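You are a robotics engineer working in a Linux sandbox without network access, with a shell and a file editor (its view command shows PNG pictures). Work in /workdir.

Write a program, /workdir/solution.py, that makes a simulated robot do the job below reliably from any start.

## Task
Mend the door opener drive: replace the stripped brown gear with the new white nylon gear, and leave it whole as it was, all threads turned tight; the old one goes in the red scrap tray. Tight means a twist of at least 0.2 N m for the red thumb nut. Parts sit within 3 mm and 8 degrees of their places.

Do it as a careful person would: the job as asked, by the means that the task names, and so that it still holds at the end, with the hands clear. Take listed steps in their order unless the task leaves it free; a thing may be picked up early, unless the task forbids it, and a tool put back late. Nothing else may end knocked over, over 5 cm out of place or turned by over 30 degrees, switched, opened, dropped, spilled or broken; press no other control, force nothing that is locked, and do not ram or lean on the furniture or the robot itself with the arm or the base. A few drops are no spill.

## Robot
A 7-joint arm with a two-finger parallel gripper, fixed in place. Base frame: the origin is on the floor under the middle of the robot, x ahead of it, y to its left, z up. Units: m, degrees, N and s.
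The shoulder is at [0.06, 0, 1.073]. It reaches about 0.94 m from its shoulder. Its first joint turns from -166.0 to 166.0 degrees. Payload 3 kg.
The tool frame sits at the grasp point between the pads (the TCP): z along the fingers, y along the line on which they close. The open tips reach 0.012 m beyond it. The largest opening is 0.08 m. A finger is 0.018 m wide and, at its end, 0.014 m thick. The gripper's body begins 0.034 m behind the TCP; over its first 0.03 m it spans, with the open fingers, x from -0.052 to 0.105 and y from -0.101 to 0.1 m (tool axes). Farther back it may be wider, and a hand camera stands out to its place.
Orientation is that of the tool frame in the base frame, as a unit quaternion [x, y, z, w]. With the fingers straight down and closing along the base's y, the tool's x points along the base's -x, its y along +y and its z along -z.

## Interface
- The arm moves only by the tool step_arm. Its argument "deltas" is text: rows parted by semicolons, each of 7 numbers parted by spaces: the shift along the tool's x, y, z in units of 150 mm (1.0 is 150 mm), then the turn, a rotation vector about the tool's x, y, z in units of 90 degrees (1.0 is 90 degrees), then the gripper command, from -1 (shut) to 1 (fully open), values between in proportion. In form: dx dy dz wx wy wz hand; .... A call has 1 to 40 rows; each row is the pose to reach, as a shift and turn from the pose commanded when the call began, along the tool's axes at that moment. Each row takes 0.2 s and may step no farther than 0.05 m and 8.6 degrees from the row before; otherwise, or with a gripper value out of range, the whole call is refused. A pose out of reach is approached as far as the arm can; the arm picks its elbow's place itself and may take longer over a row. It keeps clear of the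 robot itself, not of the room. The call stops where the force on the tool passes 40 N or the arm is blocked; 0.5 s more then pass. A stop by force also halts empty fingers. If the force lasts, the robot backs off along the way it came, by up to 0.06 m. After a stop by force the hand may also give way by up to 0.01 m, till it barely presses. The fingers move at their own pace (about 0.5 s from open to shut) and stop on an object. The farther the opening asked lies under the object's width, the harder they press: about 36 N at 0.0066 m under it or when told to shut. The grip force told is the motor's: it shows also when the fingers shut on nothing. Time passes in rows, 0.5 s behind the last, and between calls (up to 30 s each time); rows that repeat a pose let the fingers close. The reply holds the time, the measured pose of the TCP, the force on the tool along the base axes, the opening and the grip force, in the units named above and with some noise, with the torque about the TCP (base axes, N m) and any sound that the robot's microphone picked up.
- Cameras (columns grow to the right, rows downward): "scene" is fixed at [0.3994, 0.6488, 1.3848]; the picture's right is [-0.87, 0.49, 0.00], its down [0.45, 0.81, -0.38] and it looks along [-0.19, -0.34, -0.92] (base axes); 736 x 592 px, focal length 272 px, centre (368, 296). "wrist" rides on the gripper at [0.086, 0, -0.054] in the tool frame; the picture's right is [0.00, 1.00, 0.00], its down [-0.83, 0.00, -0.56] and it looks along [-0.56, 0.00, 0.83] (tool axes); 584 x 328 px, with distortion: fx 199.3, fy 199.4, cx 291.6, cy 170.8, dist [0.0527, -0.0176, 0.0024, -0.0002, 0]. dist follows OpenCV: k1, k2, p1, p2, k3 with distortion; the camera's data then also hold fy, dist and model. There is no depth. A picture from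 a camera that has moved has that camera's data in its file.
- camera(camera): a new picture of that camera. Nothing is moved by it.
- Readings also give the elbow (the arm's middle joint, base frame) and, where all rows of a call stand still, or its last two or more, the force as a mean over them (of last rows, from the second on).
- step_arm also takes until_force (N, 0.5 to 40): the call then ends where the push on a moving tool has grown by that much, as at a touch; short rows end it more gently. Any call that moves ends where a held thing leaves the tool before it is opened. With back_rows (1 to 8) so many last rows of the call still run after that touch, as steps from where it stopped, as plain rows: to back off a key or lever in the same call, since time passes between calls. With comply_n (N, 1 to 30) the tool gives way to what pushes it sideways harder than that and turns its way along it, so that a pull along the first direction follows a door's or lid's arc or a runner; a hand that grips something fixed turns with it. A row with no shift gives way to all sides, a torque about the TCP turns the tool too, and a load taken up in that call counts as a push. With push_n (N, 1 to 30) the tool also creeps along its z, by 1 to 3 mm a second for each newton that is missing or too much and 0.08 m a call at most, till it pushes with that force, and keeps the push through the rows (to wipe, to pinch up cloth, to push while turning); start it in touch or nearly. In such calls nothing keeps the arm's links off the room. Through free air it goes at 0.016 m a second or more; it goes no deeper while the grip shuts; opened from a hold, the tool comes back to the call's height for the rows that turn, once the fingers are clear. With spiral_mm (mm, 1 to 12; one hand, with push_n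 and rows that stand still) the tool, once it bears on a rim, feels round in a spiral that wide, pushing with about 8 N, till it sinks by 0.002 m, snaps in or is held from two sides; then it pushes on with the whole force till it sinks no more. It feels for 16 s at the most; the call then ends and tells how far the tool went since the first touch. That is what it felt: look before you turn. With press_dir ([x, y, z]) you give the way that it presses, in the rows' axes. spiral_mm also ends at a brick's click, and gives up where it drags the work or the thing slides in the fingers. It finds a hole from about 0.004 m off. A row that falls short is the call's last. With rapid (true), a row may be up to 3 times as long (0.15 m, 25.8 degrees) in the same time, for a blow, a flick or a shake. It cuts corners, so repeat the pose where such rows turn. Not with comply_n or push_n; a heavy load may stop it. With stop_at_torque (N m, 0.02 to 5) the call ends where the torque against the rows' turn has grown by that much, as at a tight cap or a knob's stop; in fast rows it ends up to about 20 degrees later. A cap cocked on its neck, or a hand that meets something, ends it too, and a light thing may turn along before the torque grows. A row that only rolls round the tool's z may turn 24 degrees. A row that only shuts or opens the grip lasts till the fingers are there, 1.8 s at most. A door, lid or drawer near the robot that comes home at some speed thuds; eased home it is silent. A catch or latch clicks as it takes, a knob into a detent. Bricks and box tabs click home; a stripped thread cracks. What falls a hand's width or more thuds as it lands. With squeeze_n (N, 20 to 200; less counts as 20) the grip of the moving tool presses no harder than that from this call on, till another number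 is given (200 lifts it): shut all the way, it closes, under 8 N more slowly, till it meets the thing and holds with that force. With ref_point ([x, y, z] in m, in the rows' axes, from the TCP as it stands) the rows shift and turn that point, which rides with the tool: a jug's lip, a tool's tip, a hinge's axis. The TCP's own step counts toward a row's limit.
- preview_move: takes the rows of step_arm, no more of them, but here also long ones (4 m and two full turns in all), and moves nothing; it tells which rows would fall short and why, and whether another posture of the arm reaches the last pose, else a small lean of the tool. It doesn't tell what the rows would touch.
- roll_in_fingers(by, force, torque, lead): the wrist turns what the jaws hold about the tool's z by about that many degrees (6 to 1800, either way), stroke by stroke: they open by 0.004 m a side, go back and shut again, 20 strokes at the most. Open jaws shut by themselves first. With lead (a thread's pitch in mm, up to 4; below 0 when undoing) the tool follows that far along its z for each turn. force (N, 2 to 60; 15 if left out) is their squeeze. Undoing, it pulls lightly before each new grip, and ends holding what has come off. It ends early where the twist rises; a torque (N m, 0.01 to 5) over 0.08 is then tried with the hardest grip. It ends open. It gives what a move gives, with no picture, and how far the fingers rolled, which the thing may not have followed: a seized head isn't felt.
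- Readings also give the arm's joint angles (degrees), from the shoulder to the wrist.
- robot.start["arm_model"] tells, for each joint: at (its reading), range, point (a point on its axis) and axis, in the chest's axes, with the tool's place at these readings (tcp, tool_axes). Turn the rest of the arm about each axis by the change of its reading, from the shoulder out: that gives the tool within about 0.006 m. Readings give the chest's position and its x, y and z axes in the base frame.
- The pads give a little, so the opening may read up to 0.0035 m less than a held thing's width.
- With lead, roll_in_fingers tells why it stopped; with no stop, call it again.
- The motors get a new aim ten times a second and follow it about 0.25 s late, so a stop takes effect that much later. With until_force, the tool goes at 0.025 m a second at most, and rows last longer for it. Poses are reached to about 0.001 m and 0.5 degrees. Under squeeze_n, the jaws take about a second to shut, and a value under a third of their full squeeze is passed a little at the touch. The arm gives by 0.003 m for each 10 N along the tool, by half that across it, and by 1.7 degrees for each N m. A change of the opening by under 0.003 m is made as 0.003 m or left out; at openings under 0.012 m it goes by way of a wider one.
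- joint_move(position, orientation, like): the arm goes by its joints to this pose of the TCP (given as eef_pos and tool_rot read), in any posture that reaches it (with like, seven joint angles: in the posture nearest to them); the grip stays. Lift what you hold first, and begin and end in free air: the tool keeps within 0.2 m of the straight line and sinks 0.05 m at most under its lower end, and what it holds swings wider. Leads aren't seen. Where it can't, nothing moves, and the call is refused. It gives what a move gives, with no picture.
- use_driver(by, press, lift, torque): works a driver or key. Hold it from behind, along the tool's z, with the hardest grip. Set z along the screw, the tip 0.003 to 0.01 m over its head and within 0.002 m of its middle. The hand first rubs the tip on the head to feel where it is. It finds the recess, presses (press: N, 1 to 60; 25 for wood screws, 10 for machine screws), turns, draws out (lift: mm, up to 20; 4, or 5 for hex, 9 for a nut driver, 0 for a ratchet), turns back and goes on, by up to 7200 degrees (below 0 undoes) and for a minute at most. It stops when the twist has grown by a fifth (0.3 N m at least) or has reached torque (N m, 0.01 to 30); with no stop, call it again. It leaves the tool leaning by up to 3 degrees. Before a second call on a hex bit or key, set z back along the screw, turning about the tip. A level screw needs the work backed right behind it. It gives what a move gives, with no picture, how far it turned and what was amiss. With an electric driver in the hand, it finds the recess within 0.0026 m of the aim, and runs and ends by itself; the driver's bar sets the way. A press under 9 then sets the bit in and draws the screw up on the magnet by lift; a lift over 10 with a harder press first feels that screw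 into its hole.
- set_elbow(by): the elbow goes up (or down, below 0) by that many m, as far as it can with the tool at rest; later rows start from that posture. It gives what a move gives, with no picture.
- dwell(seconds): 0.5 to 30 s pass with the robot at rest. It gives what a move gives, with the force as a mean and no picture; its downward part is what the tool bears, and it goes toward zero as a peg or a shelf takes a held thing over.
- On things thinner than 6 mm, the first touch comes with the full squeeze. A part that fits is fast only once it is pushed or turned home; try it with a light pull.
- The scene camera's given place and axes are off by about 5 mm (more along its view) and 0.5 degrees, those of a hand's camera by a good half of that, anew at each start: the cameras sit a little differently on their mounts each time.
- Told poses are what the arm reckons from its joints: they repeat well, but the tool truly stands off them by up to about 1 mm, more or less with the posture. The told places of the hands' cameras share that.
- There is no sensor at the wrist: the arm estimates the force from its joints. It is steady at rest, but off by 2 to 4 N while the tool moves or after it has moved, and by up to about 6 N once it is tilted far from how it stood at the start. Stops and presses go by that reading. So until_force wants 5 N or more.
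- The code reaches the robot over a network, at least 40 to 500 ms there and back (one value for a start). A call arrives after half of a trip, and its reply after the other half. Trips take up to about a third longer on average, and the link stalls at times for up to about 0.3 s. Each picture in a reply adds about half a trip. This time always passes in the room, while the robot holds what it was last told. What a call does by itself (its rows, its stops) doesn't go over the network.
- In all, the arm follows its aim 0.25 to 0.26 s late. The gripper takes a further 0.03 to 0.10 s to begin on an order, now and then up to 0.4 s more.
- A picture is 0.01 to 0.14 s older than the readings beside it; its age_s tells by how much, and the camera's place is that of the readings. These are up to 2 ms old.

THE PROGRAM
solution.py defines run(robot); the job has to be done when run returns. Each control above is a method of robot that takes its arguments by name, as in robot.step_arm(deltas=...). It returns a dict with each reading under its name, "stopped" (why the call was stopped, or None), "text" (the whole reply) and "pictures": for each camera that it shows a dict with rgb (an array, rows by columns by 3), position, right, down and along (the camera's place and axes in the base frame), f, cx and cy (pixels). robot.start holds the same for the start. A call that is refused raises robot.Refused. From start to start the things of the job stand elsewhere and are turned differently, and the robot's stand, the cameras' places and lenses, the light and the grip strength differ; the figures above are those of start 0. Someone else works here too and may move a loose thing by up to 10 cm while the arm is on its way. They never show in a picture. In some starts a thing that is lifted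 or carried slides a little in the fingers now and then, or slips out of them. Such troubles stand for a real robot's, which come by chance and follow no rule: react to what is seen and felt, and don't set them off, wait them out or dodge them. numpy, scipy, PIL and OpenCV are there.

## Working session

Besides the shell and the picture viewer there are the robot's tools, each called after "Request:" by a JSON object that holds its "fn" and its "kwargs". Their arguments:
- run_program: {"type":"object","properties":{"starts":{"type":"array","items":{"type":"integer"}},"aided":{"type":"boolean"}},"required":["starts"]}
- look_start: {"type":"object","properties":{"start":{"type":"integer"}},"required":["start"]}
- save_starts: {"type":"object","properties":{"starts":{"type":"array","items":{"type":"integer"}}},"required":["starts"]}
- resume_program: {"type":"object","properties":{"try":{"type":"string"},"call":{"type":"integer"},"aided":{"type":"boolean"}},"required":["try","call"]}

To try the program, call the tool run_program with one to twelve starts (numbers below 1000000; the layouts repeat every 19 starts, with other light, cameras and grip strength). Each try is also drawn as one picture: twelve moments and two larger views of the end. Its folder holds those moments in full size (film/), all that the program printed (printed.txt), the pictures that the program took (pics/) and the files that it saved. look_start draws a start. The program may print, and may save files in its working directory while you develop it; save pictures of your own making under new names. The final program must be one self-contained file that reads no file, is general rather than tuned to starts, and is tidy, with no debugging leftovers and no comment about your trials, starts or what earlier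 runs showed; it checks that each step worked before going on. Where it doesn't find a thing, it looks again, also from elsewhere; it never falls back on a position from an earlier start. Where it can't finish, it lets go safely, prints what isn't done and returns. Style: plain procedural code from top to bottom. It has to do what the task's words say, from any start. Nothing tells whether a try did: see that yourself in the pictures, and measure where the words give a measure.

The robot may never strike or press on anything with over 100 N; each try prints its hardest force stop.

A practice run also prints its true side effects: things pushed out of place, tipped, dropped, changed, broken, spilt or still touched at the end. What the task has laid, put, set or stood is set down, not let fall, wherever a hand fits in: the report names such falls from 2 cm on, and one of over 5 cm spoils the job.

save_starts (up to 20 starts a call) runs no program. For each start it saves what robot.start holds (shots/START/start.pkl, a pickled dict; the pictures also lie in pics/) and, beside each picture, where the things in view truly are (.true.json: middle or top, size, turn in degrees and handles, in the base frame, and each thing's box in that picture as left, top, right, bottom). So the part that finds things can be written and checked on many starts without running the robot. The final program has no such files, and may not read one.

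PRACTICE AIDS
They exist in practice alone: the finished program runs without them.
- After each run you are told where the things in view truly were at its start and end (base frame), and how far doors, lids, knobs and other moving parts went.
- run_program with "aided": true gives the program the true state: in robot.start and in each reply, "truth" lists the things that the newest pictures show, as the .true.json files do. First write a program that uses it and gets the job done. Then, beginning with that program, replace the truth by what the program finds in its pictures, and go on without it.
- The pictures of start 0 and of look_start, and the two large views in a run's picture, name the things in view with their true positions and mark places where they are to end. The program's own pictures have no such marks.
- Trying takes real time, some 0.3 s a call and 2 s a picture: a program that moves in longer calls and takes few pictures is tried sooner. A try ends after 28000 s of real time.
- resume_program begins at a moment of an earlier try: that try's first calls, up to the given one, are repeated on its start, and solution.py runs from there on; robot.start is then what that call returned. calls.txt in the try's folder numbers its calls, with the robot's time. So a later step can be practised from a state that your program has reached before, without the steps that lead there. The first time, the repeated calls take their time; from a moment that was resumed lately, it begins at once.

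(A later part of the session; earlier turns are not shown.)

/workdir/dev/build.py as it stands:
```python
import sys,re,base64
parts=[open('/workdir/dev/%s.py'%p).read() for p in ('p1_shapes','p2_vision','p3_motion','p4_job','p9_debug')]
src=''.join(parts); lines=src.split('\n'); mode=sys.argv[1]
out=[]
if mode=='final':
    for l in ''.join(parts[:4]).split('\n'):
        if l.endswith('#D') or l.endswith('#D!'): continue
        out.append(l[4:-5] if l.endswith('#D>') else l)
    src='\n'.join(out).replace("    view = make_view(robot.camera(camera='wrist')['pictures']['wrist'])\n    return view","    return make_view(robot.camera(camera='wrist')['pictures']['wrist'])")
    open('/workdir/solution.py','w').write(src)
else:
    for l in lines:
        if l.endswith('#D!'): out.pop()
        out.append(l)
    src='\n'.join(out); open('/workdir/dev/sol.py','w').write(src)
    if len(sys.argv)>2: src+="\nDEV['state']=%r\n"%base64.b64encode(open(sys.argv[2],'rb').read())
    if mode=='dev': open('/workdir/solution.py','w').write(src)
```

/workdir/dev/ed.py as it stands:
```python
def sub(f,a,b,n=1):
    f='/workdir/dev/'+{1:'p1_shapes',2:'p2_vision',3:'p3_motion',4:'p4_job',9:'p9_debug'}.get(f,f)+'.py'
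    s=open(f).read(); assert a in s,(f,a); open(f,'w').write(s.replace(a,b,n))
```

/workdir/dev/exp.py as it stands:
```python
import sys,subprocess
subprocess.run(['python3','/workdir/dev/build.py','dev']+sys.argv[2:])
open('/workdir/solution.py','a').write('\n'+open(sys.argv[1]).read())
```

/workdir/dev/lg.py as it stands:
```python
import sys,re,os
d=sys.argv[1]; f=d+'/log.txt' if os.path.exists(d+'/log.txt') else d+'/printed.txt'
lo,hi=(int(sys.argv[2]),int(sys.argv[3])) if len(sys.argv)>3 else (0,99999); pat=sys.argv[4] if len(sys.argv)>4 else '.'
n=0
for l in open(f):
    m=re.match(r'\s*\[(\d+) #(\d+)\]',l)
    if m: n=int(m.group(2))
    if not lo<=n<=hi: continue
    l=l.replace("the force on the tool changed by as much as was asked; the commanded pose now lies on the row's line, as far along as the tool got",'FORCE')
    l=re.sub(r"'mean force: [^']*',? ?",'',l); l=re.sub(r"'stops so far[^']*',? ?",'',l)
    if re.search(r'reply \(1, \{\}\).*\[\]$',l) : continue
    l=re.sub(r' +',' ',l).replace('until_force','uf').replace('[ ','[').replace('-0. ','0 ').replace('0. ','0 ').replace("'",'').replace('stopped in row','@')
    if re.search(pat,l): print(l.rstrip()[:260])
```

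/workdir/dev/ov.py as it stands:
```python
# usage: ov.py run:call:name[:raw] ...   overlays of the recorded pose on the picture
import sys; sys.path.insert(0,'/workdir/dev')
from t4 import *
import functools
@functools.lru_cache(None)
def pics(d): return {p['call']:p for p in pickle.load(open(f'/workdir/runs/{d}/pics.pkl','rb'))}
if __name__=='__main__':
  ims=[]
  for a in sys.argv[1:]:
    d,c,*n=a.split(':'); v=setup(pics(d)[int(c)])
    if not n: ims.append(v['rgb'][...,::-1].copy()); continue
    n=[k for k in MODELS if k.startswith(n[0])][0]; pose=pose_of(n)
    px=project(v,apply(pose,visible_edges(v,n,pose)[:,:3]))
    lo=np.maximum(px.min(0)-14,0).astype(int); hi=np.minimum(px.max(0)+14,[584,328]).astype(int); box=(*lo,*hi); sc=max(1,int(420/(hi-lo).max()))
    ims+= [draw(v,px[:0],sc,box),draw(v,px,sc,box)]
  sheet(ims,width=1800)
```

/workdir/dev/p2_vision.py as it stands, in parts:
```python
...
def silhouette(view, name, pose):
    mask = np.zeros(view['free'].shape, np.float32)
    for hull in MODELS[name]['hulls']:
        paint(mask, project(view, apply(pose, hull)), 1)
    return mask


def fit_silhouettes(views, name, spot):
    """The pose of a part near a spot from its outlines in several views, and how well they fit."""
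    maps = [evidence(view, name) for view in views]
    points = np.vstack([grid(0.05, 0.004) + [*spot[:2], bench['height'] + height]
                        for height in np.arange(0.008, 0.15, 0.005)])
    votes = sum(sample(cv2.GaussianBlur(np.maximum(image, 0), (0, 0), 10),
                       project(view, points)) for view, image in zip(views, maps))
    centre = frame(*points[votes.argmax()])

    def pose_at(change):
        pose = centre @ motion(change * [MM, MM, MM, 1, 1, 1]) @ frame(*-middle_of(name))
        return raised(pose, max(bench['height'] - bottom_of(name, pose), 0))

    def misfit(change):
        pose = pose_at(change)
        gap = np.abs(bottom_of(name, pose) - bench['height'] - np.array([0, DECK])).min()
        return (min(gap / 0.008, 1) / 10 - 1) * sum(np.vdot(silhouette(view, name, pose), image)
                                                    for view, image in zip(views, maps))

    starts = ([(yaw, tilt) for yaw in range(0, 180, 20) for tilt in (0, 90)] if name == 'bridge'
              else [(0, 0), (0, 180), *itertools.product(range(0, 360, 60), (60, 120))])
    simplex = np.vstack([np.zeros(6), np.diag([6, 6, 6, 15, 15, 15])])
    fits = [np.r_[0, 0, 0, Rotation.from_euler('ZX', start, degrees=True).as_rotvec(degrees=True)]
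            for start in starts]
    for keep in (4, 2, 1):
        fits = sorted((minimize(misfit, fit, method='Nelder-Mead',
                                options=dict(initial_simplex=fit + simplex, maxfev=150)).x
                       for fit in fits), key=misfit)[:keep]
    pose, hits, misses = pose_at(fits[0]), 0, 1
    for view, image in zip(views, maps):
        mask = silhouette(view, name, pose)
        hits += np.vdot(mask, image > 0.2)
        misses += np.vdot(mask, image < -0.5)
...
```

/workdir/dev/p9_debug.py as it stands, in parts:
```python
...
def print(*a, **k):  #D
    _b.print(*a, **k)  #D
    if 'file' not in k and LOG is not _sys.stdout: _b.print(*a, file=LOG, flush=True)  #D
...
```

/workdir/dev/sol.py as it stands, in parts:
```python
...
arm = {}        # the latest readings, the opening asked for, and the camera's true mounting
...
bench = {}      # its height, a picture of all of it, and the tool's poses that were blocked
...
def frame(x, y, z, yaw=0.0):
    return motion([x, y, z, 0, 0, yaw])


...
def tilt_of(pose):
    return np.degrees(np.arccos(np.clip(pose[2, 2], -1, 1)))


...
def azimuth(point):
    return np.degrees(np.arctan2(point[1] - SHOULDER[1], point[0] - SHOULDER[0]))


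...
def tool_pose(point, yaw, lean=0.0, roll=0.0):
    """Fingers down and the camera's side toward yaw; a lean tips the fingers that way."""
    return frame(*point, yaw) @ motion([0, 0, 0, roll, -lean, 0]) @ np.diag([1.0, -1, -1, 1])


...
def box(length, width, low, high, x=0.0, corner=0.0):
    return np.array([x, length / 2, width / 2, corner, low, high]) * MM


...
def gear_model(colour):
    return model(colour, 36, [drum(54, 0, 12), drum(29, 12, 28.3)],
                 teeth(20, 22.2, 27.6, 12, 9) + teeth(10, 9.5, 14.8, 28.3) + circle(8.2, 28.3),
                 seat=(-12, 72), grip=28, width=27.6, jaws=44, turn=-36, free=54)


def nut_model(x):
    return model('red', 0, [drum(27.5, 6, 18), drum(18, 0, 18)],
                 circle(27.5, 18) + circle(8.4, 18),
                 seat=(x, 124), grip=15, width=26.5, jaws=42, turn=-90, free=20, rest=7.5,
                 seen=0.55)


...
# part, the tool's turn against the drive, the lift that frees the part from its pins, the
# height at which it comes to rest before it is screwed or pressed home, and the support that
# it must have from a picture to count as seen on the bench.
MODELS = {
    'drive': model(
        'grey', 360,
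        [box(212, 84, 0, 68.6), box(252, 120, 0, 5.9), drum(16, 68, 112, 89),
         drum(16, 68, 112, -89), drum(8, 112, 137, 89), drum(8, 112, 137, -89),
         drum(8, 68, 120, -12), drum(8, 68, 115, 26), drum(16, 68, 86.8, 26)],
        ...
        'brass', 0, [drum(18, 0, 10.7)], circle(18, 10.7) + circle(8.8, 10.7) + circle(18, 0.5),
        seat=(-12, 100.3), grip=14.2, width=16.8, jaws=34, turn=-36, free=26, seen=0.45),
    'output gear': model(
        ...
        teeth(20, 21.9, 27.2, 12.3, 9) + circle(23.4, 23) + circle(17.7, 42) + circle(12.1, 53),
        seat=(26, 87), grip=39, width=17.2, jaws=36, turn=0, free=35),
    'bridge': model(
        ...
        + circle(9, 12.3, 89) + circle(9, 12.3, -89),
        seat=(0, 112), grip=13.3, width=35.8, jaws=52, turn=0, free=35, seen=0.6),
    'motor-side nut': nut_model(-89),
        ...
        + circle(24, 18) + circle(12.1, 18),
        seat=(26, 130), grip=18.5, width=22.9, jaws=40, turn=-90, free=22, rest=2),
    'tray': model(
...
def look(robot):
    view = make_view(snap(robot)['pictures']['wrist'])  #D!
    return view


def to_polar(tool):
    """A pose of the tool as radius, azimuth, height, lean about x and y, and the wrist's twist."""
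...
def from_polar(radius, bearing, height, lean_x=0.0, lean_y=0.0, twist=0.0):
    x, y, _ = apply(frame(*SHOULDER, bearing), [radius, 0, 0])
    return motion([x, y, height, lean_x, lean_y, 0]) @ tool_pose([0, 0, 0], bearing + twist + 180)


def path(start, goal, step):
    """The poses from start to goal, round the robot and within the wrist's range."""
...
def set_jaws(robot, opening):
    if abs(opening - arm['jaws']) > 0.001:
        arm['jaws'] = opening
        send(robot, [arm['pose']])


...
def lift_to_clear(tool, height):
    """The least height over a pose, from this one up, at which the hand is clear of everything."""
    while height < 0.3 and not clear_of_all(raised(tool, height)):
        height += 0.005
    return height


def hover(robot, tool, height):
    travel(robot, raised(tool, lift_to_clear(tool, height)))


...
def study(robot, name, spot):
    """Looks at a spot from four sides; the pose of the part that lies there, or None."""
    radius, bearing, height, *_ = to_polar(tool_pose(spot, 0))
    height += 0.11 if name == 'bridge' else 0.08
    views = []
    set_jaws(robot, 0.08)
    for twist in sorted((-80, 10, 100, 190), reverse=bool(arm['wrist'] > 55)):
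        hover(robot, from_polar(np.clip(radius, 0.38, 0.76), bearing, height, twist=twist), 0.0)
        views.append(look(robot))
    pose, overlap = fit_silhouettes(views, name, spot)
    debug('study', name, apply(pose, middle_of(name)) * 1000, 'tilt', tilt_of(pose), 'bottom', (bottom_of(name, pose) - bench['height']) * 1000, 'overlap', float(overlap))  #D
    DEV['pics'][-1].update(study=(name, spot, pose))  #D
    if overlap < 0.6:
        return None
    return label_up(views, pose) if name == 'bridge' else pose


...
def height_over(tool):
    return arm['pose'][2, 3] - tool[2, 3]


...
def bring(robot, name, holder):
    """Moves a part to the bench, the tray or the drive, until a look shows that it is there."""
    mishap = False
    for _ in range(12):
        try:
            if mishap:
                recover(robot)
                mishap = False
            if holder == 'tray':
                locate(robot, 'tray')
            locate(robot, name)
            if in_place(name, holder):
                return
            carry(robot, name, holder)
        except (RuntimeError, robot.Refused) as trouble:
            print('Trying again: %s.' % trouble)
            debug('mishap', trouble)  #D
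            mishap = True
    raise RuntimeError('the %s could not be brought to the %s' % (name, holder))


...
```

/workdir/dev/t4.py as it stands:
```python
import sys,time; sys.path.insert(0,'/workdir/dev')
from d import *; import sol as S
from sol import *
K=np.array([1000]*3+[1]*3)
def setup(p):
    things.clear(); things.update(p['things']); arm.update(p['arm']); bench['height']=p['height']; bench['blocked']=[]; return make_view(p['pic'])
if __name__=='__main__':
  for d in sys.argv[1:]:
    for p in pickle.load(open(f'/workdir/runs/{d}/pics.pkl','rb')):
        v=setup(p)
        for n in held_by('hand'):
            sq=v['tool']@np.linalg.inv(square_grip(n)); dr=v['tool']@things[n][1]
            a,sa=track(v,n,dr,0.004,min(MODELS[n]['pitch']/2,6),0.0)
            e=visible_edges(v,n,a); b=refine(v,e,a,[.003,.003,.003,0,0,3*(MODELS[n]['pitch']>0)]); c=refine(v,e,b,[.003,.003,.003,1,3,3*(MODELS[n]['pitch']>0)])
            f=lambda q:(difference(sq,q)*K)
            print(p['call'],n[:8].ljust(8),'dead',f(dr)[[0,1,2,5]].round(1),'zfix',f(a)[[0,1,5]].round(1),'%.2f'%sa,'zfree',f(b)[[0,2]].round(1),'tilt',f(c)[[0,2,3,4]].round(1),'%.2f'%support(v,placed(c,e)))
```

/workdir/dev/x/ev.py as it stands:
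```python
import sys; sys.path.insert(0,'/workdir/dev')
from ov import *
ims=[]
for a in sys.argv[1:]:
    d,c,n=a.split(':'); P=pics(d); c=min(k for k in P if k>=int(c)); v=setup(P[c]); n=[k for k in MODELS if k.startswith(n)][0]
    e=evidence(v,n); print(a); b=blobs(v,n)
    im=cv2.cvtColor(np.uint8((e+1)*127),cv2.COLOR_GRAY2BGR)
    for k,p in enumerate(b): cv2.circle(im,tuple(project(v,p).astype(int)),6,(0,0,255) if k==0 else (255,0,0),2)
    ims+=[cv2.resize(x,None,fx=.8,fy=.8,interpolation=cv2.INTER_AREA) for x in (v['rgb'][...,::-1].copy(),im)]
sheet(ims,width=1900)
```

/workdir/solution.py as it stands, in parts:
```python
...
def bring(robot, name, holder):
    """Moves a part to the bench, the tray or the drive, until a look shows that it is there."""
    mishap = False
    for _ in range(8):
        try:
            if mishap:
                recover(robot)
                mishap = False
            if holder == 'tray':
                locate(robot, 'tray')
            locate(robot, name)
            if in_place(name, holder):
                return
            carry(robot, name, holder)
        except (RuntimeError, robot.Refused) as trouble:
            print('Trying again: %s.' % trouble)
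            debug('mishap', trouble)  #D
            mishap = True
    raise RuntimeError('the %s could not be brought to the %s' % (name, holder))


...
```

View /workdir/pics/m.png

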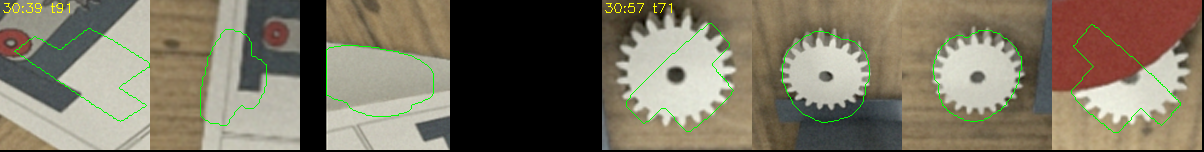

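View /workdir/runs/023_start30/film.png

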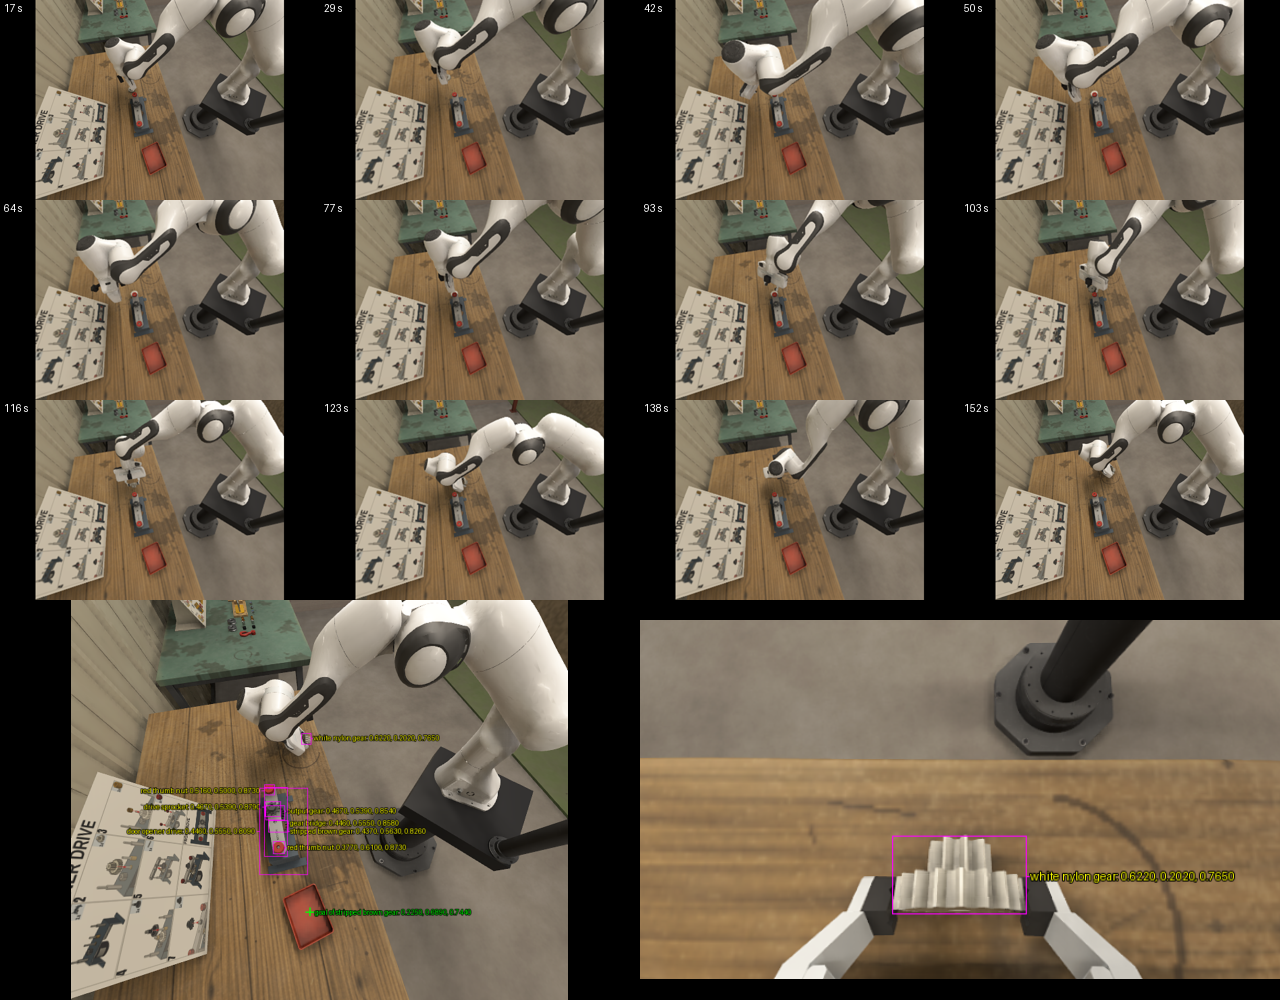

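```bash
cd /workdir; python3 - <<'E'
import sys; sys.path.insert(0,'dev')
from ov import *
print(list(pics('023_start30')))
E
python3 dev/x/ev.py 023_start30:24:white 023_start30:25:white 023_start30:42:white 023_start30:47:white 023_start30:51:white 023_start30:57:white >/dev/null
```

```text
[14, 24, 29, 33, 35, 39, 41, 45, 49, 53, 57]
```

View /workdir/pics/m.png

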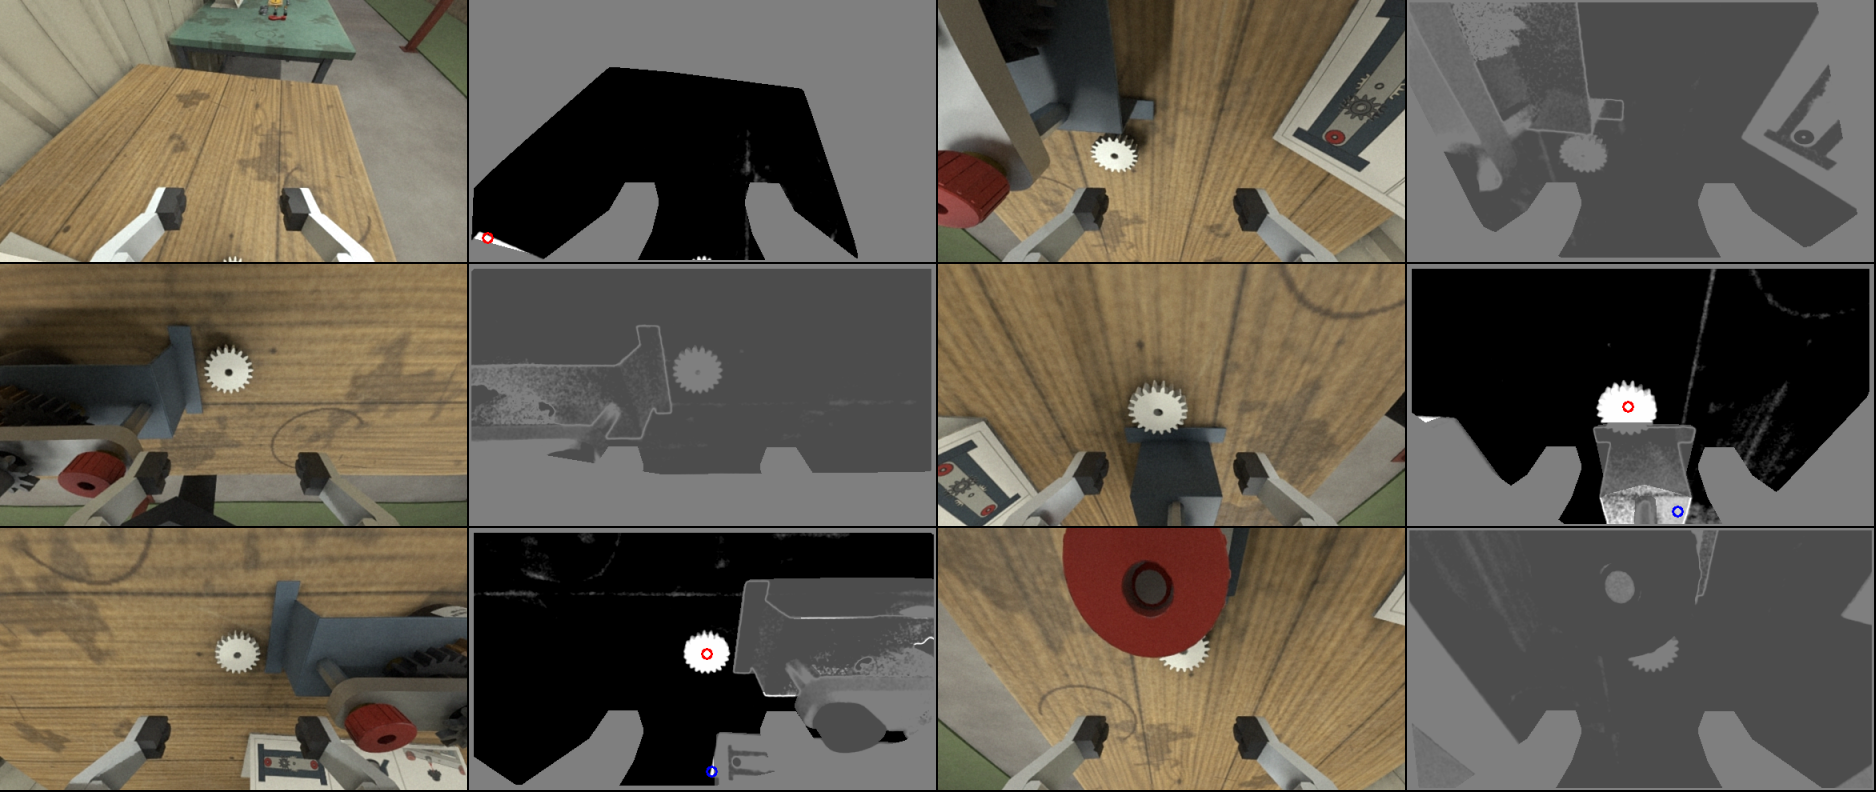

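```bash
cd /workdir; python3 - <<'E'
import sys; sys.path.insert(0,'/workdir/dev')
from ed import sub
sub(2,"""    gain = 1 + r2 * (k1 + r2 * (k2 + r2 * k3))
    column = view['f'] * (x * gain + 2 * p1 * x * y + p2 * (r2 + 2 * x * x)) + view['cx']
    row = view['fy'] * (y * gain + 2 * p2 * x * y + p1 * (r2 + 2 * y * y)) + view['cy']
""","""    gain = 1 + r2 * (k1 + r2 * (k2 + r2 * k3)) + np.maximum(2 * (p1 * y + p2 * x), -0.1)
    column = view['f'] * (x * gain + p2 * r2) + view['cx']
    row = view['fy'] * (y * gain + p1 * r2) + view['cy']
""")
sub(2,"depth = np.maximum(local[..., 2], 1e-3)","depth = np.maximum(local[..., 2], 1e-4)")
sub(2,"""        misses += np.vdot(mask, image < -0.5)
""","""        misses += np.vdot(mask, (image < 0.2) * np.maximum(-image, 0.4))
""")
sub(1,"[box(420, 324, -3, 0)]","[box(440, 340, -3, 0)]")
sub(4,"if not touched or height_over(tool) > 0.013:","if not touched or height_over(tool) > (0.03 if name in fallen else 0.013):")
E
python3 dev/build.py lib; python3 dev/st.py 023_start30 -r; python3 dev/fake.py 13 16 19 | grep -v mended
```

```text
023_start30 39 white gear tilt 39 bottom 0.0 overlap 0.14 cpu 2.1
023_start30 57 white gear tilt 45 bottom 0.0 overlap 0.81 cpu 2.2
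13 t 403 calls 230 cpu 8 white tw20 lean29 str0.702 clr15| white tw14 lean29 str0.700 clr14|
16 t 415 calls 233 cpu 9 white tw29 lean29 str0.715 clr4| brown tw11 lean10 str0.542 clr10| white tw26 lean29 str0.713 clr6|
19 t 428 calls 231 cpu 8 white tw3 lean29 str0.705 clr66| brown tw-5 lean10 str0.669 clr10| white tw192 lean41 str0.708 clr7|
```

View /workdir/pics/m.png

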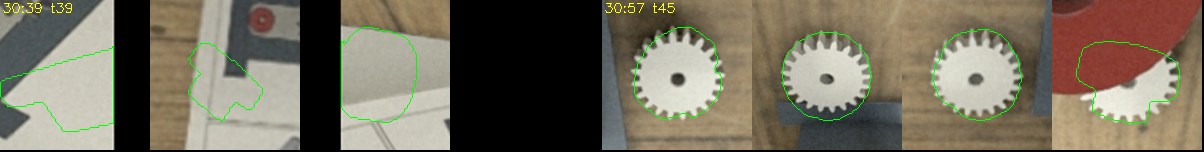

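```bash
cd /workdir; python3 - <<'E'
import sys; sys.path.insert(0,'/workdir/dev')
from ed import sub
sub(2,"""    bare, unlike = np.ones_like(tint)""","""    tint = cv2.morphologyEx(cv2.medianBlur(tint, 3), cv2.MORPH_CLOSE,
                            cv2.getStructuringElement(cv2.MORPH_ELLIPSE, (11, 11)))
    bare, unlike = np.ones_like(tint)""")
E
python3 dev/build.py lib; python3 dev/st.py 023_start30:57 -r; python3 - <<'E'
import sys; sys.path.insert(0,'/workdir/dev')
from ed import sub
sub(2,"""        return (min(gap / 0.008, 1) / 10 - 1) * sum(np.vdot(silhouette(view, name, pose), image)
                                                    for view, image in zip(views, maps))
""","""        slant = np.abs(tilt_of(pose) - np.array(tilts)).min()
        doubt = 0.12 * min(gap / 0.008 + slant / 12, 1)
        return (doubt - 1) * sum(np.vdot(silhouette(view, name, pose), image)
                                 for view, image in zip(views, maps))
""")
sub(2,"    centre = frame(*points[votes.argmax()])\n","    centre, tilts = frame(*points[votes.argmax()]), MODELS[name]['tilts']\n")
s=open('/workdir/dev/p2_vision.py').read()
a=s.index("    starts = ([(yaw, tilt)"); b=s.index("    for keep in (4, 2, 1)")
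s=s[:a]+'''    yaws = range(0, 180, 20) if name == 'bridge' else range(0, 360, 60)
    fits = [np.r_[0, 0, 0, Rotation.from_euler('ZX', [yaw, tilt], True).as_rotvec(True)]
            for tilt in tilts for yaw in yaws if name == 'bridge' or tilt % 180 or not yaw]
    simplex = np.vstack([np.zeros(6), np.diag([6, 6, -8, 12, 12, 12])])
'''+s[b:]
open('/workdir/dev/p2_vision.py','w').write(s)
sub(1,"turn=-36, free=54)","turn=-36, free=54,\n                 tilts=(0, 90, 128, 180))")
sub(1,"seen=0.55)","seen=0.55, tilts=(0, 51, 90, 180))")
sub(1,"seen=0.45)","seen=0.45,\n        tilts=(0, 90))")
sub(1,"jaws=36, turn=0, free=35)","jaws=36, turn=0, free=35, tilts=(0, 90, 117))")
sub(1,"seen=0.6)","seen=0.6, tilts=(0, 90))")
sub(1,"free=22, rest=2)","free=22, rest=2,\n        tilts=(0, 124, 180))")
sub(1,"""# height at which it comes to rest before it is screwed or pressed home, and the support that
# it must have from a picture to count as seen on the bench.""","""# height at which it comes to rest before it is screwed or pressed home, the support that it
# must have from a picture to count as seen on the bench, and the tilts at which it can lie there.""")
sub(4,'''    radius, bearing, height, *_ = to_polar(tool_pose(spot, 0))
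    height += 0.11 if name == 'bridge' else 0.08
    views = []
    set_jaws(robot, 0.08)
    for twist in sorted((-80, 10, 100, 190), reverse=bool(arm['wrist'] > 55)):
        hover(robot, from_polar(np.clip(radius, 0.38, 0.76), bearing, height, twist=twist), 0.0)
        views.append(look(robot))
''','''    views = []
    set_jaws(robot, 0.08)
    for twist in sorted((-80, 10, 100, 190), reverse=bool(arm['wrist'] > 55)):
        tool = tool_pose(spot, azimuth(spot) + 180 + twist)
        height = lift_to_clear(tool, 0.11 if name == 'bridge' else 0.07)
        radius, *place, _, _, _ = to_polar(tool @ frame(0.8 * height - 0.035, 0, -height))
        hover(robot, from_polar(np.clip(radius, 0.38, 0.76), *place, twist=twist), 0.0)
        views.append(look(robot))
''')
E
python3 dev/build.py lib; python3 dev/st.py 023_start30:57 -r
```

```text
023_start30 57 white gear tilt 176 bottom 0.0 overlap 0.84 cpu 2.3
023_start30 57 white gear tilt 180 bottom 0.0 overlap 0.83 cpu 2.3
```

```bash
cd /workdir; python3 - <<'E'
import sys; sys.path.insert(0,'/workdir/dev')
from ed import sub
sub(4,"""    if name == 'collar':
        upright |= tilt_of(pose) > 165
""","")
E
python3 dev/exp.py /tmp/e5a.py runs/021_start30/state14.pkl; sed -i 's/for _ in range(12):/for _ in range(5):/' solution.py
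```

```text
(no output)
```

Request:
{"fn": "resume_program", "kwargs": {"try": "021_start30", "call": 12, "aided": true}}

```text
start 30: the program ran to its end; ended at 219 s after 109 calls; force stops 0; side effects: none; picture: runs/024_start30/film.png
truly, at the start (base frame, m): white nylon gear middle [0.641, 0.442, 0.754], turned 159.0 degrees; output gear middle [0.467, 0.539, 0.854], turned -39.0 degrees; gear bridge middle [0.446, 0.555, 0.858], turned -39.0 degrees; red thumb nut middle [0.377, 0.61, 0.873], turned -39.0 degrees; red thumb nut middle [0.516, 0.5, 0.873], turned -39.0 degrees; drive sprocket middle [0.467, 0.539, 0.879], turned -39.0 degrees; stripped brown gear middle [0.437, 0.563, 0.826], turned -39.0 degrees; scrap tray top [0.225, 0.689, 0.744], turned -28.0 degrees; motor pinion middle [0.407, 0.586, 0.819], turned to 0.0 degrees (shut 0.0, open 360.0); door opener drive middle [0.446, 0.555, 0.809], turned -39.0 degrees
truly, at the end (base frame, m): white nylon gear middle [0.613, 0.424, 0.754], turned -94.0 degrees; output gear middle [0.467, 0.539, 0.854], turned -38.0 degrees; gear bridge middle [0.446, 0.555, 0.858], turned -39.0 degrees; red thumb nut middle [0.377, 0.61, 0.873], turned -39.0 degrees; red thumb nut middle [0.516, 0.5, 0.873], turned -39.0 degrees; drive sprocket middle [0.446, 0.413, 0.749], turned 56.0 degrees; stripped brown gear middle [0.437, 0.563, 0.826], turned -39.0 degrees; scrap tray top [0.225, 0.689, 0.744], turned -28.0 degrees; door opener drive middle [0.446, 0.555, 0.809], turned -39.0 degrees; motor pinion middle [0.407, 0.586, 0.819], turned to -0.0 degrees (shut 0.0, open 360.0); red scrap tray middle [0.225, 0.689, 0.755], turned -28.0 degrees
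truly, parts that move: motor pinion turns from 0 (shut) to 360 (open) degrees: 0 at the start, 0 to 0 on the way, -0 at the end
```

```bash
cd /workdir; python3 dev/lg.py runs/024_start30 0 999 | grep -v "uf: 8" | cut -c1-170 | head -60; python3 dev/st.py 024_start30
```

```text
 [17 #12] STEP (white gear, 0) left 2
 [19 #14] inspect white gear bench [-0.06 0.05 -0.22 0 0 -0.01] edges 0.61
 [19 #14] truth white gear [0.4 0.7 -1.5 0 ] tilt 0 edges 0.61
 [35 #22] reply (1, {}) z 914.9 F [5.0, -0.3, -1.4] T [-0.05, 0.19, 0.16] open 60.0 g 0.10 [heard: thud]
 [36 #23] TOSSED white gear 72.33 142.00
 [36 #24] blob white gear [0.62 0.46 0.75] 0.18
 [56 #35] study white gear [605.77 463.11 763.87] tilt 128.00 bottom 0.00 overlap 0.90
 [56 #35] fallen grip [0.72 40.35 0.77 -2.25 -9.74 126.64] 69.60
 [85 #45] reply (36, {uf: 6}) z 768.9 F [2.1, -2.1, 0.7] T [0.32, 0.09, 0.28] open 52.8 g 42.20 ["@ 19: FORCE"]
 [85 #45] set down white gear True high by 0.38
 [89 #49] blob white gear [0.65 0.45 0.75] 0.35
 [89 #49] blob white gear [0.77 0.72 0.75] 0.32
 [107 #61] study white gear [638.83 437.52 765.78] tilt 89.99 bottom 0.00 overlap 0.88
 [107 #61] fallen grip [0.73 37.08 0.77 -8.88 12.09 179.21] 71.28
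 [139 #72] reply (35, {uf: 6}) z 758.5 F [-0.8, -1.7, 2.4] T [0.04, 0.14, -0.2] open 54.0 g 41.80 ["@ 20: FORCE"]
 [139 #72] set down white gear True high by -0.94
 [143 #76] blob white gear [0.61 0.42 0.75] 0.59
 [157 #85] study white gear [613.34 424.66 744.79] tilt 0.04 bottom 0.00 overlap 0.91
 [164 #88] inspect white gear bench [0.08 0.53 -0.25 0 0 9.87] edges 0.62
 [164 #88] truth white gear [0.4 1.2 -1.5 -0.8] tilt 0 edges 0.62
 [164 #88] RIGHTED white gear
 [164 #88] STEP (sprocket, 0) left 1
 [170 #92] drive moved [0.18 -0.1 0.1 0 0 0.07] edges 0.73
 [170 #92] height -0.06
 [170 #92] inspect sprocket drive [0.03 -0.01 0 0 0 0 ] edges 0.47
 [170 #92] truth sprocket [0 -0.1 -1.2 0.2] tilt 0 edges 0.47
 [179 #97] reply (4, {}) z 899.9 F [2.4, 0.1, -1.3] T [0.23, 0.36, -0.01] open 23.1 g 40.80 [heard: pop]
 [186 #101] reply (1, {}) z 889.0 F [4.6, 0.2, -1.2] T [-0.13, 0.35, 0.14] open 60.3 g 0.20 [heard: thud]
 [187 #102] TOSSED sprocket 63.03 122.00
 [187 #103] blob sprocket [0.44 0.42 0.75] 0.54
 [208 #116] study sprocket [444.23 413.26 740.63] tilt 0.00 bottom 0.00 overlap 0.77
 [219 #121] inspect sprocket bench [1.21 -0.24 0.14 0 0 -12.03] edges 0.49
 [219 #121] truth sprocket [-0.5 0.1 -1.1 3.1] tilt 0 edges 0.49
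 [219 #121] RIGHTED sprocket
```

View /workdir/pics/m.png

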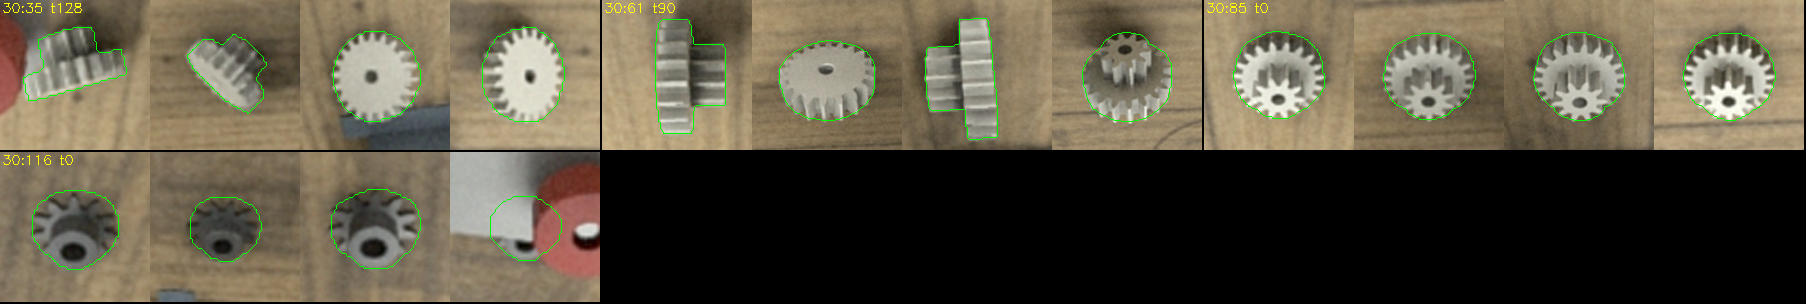

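```bash
cd /workdir; (cat dev/x/e5.py; echo "PLAN=[('sprocket',0),(NUTS[0],0.3),(NUTS[1],0.3),('bridge',0),('output gear',0.4),('collar',0.4),('brown gear',0.4),('sprocket',0.5),('white gear',0.5)]") > /tmp/e5b.py; python3 dev/exp.py /tmp/e5b.py; sed -i 's/for _ in range(12):/for _ in range(6):/' solution.py; sed -i "s/print('Trying again: %s.' % trouble)/pass/" solution.py
```

```text
(no output)
```

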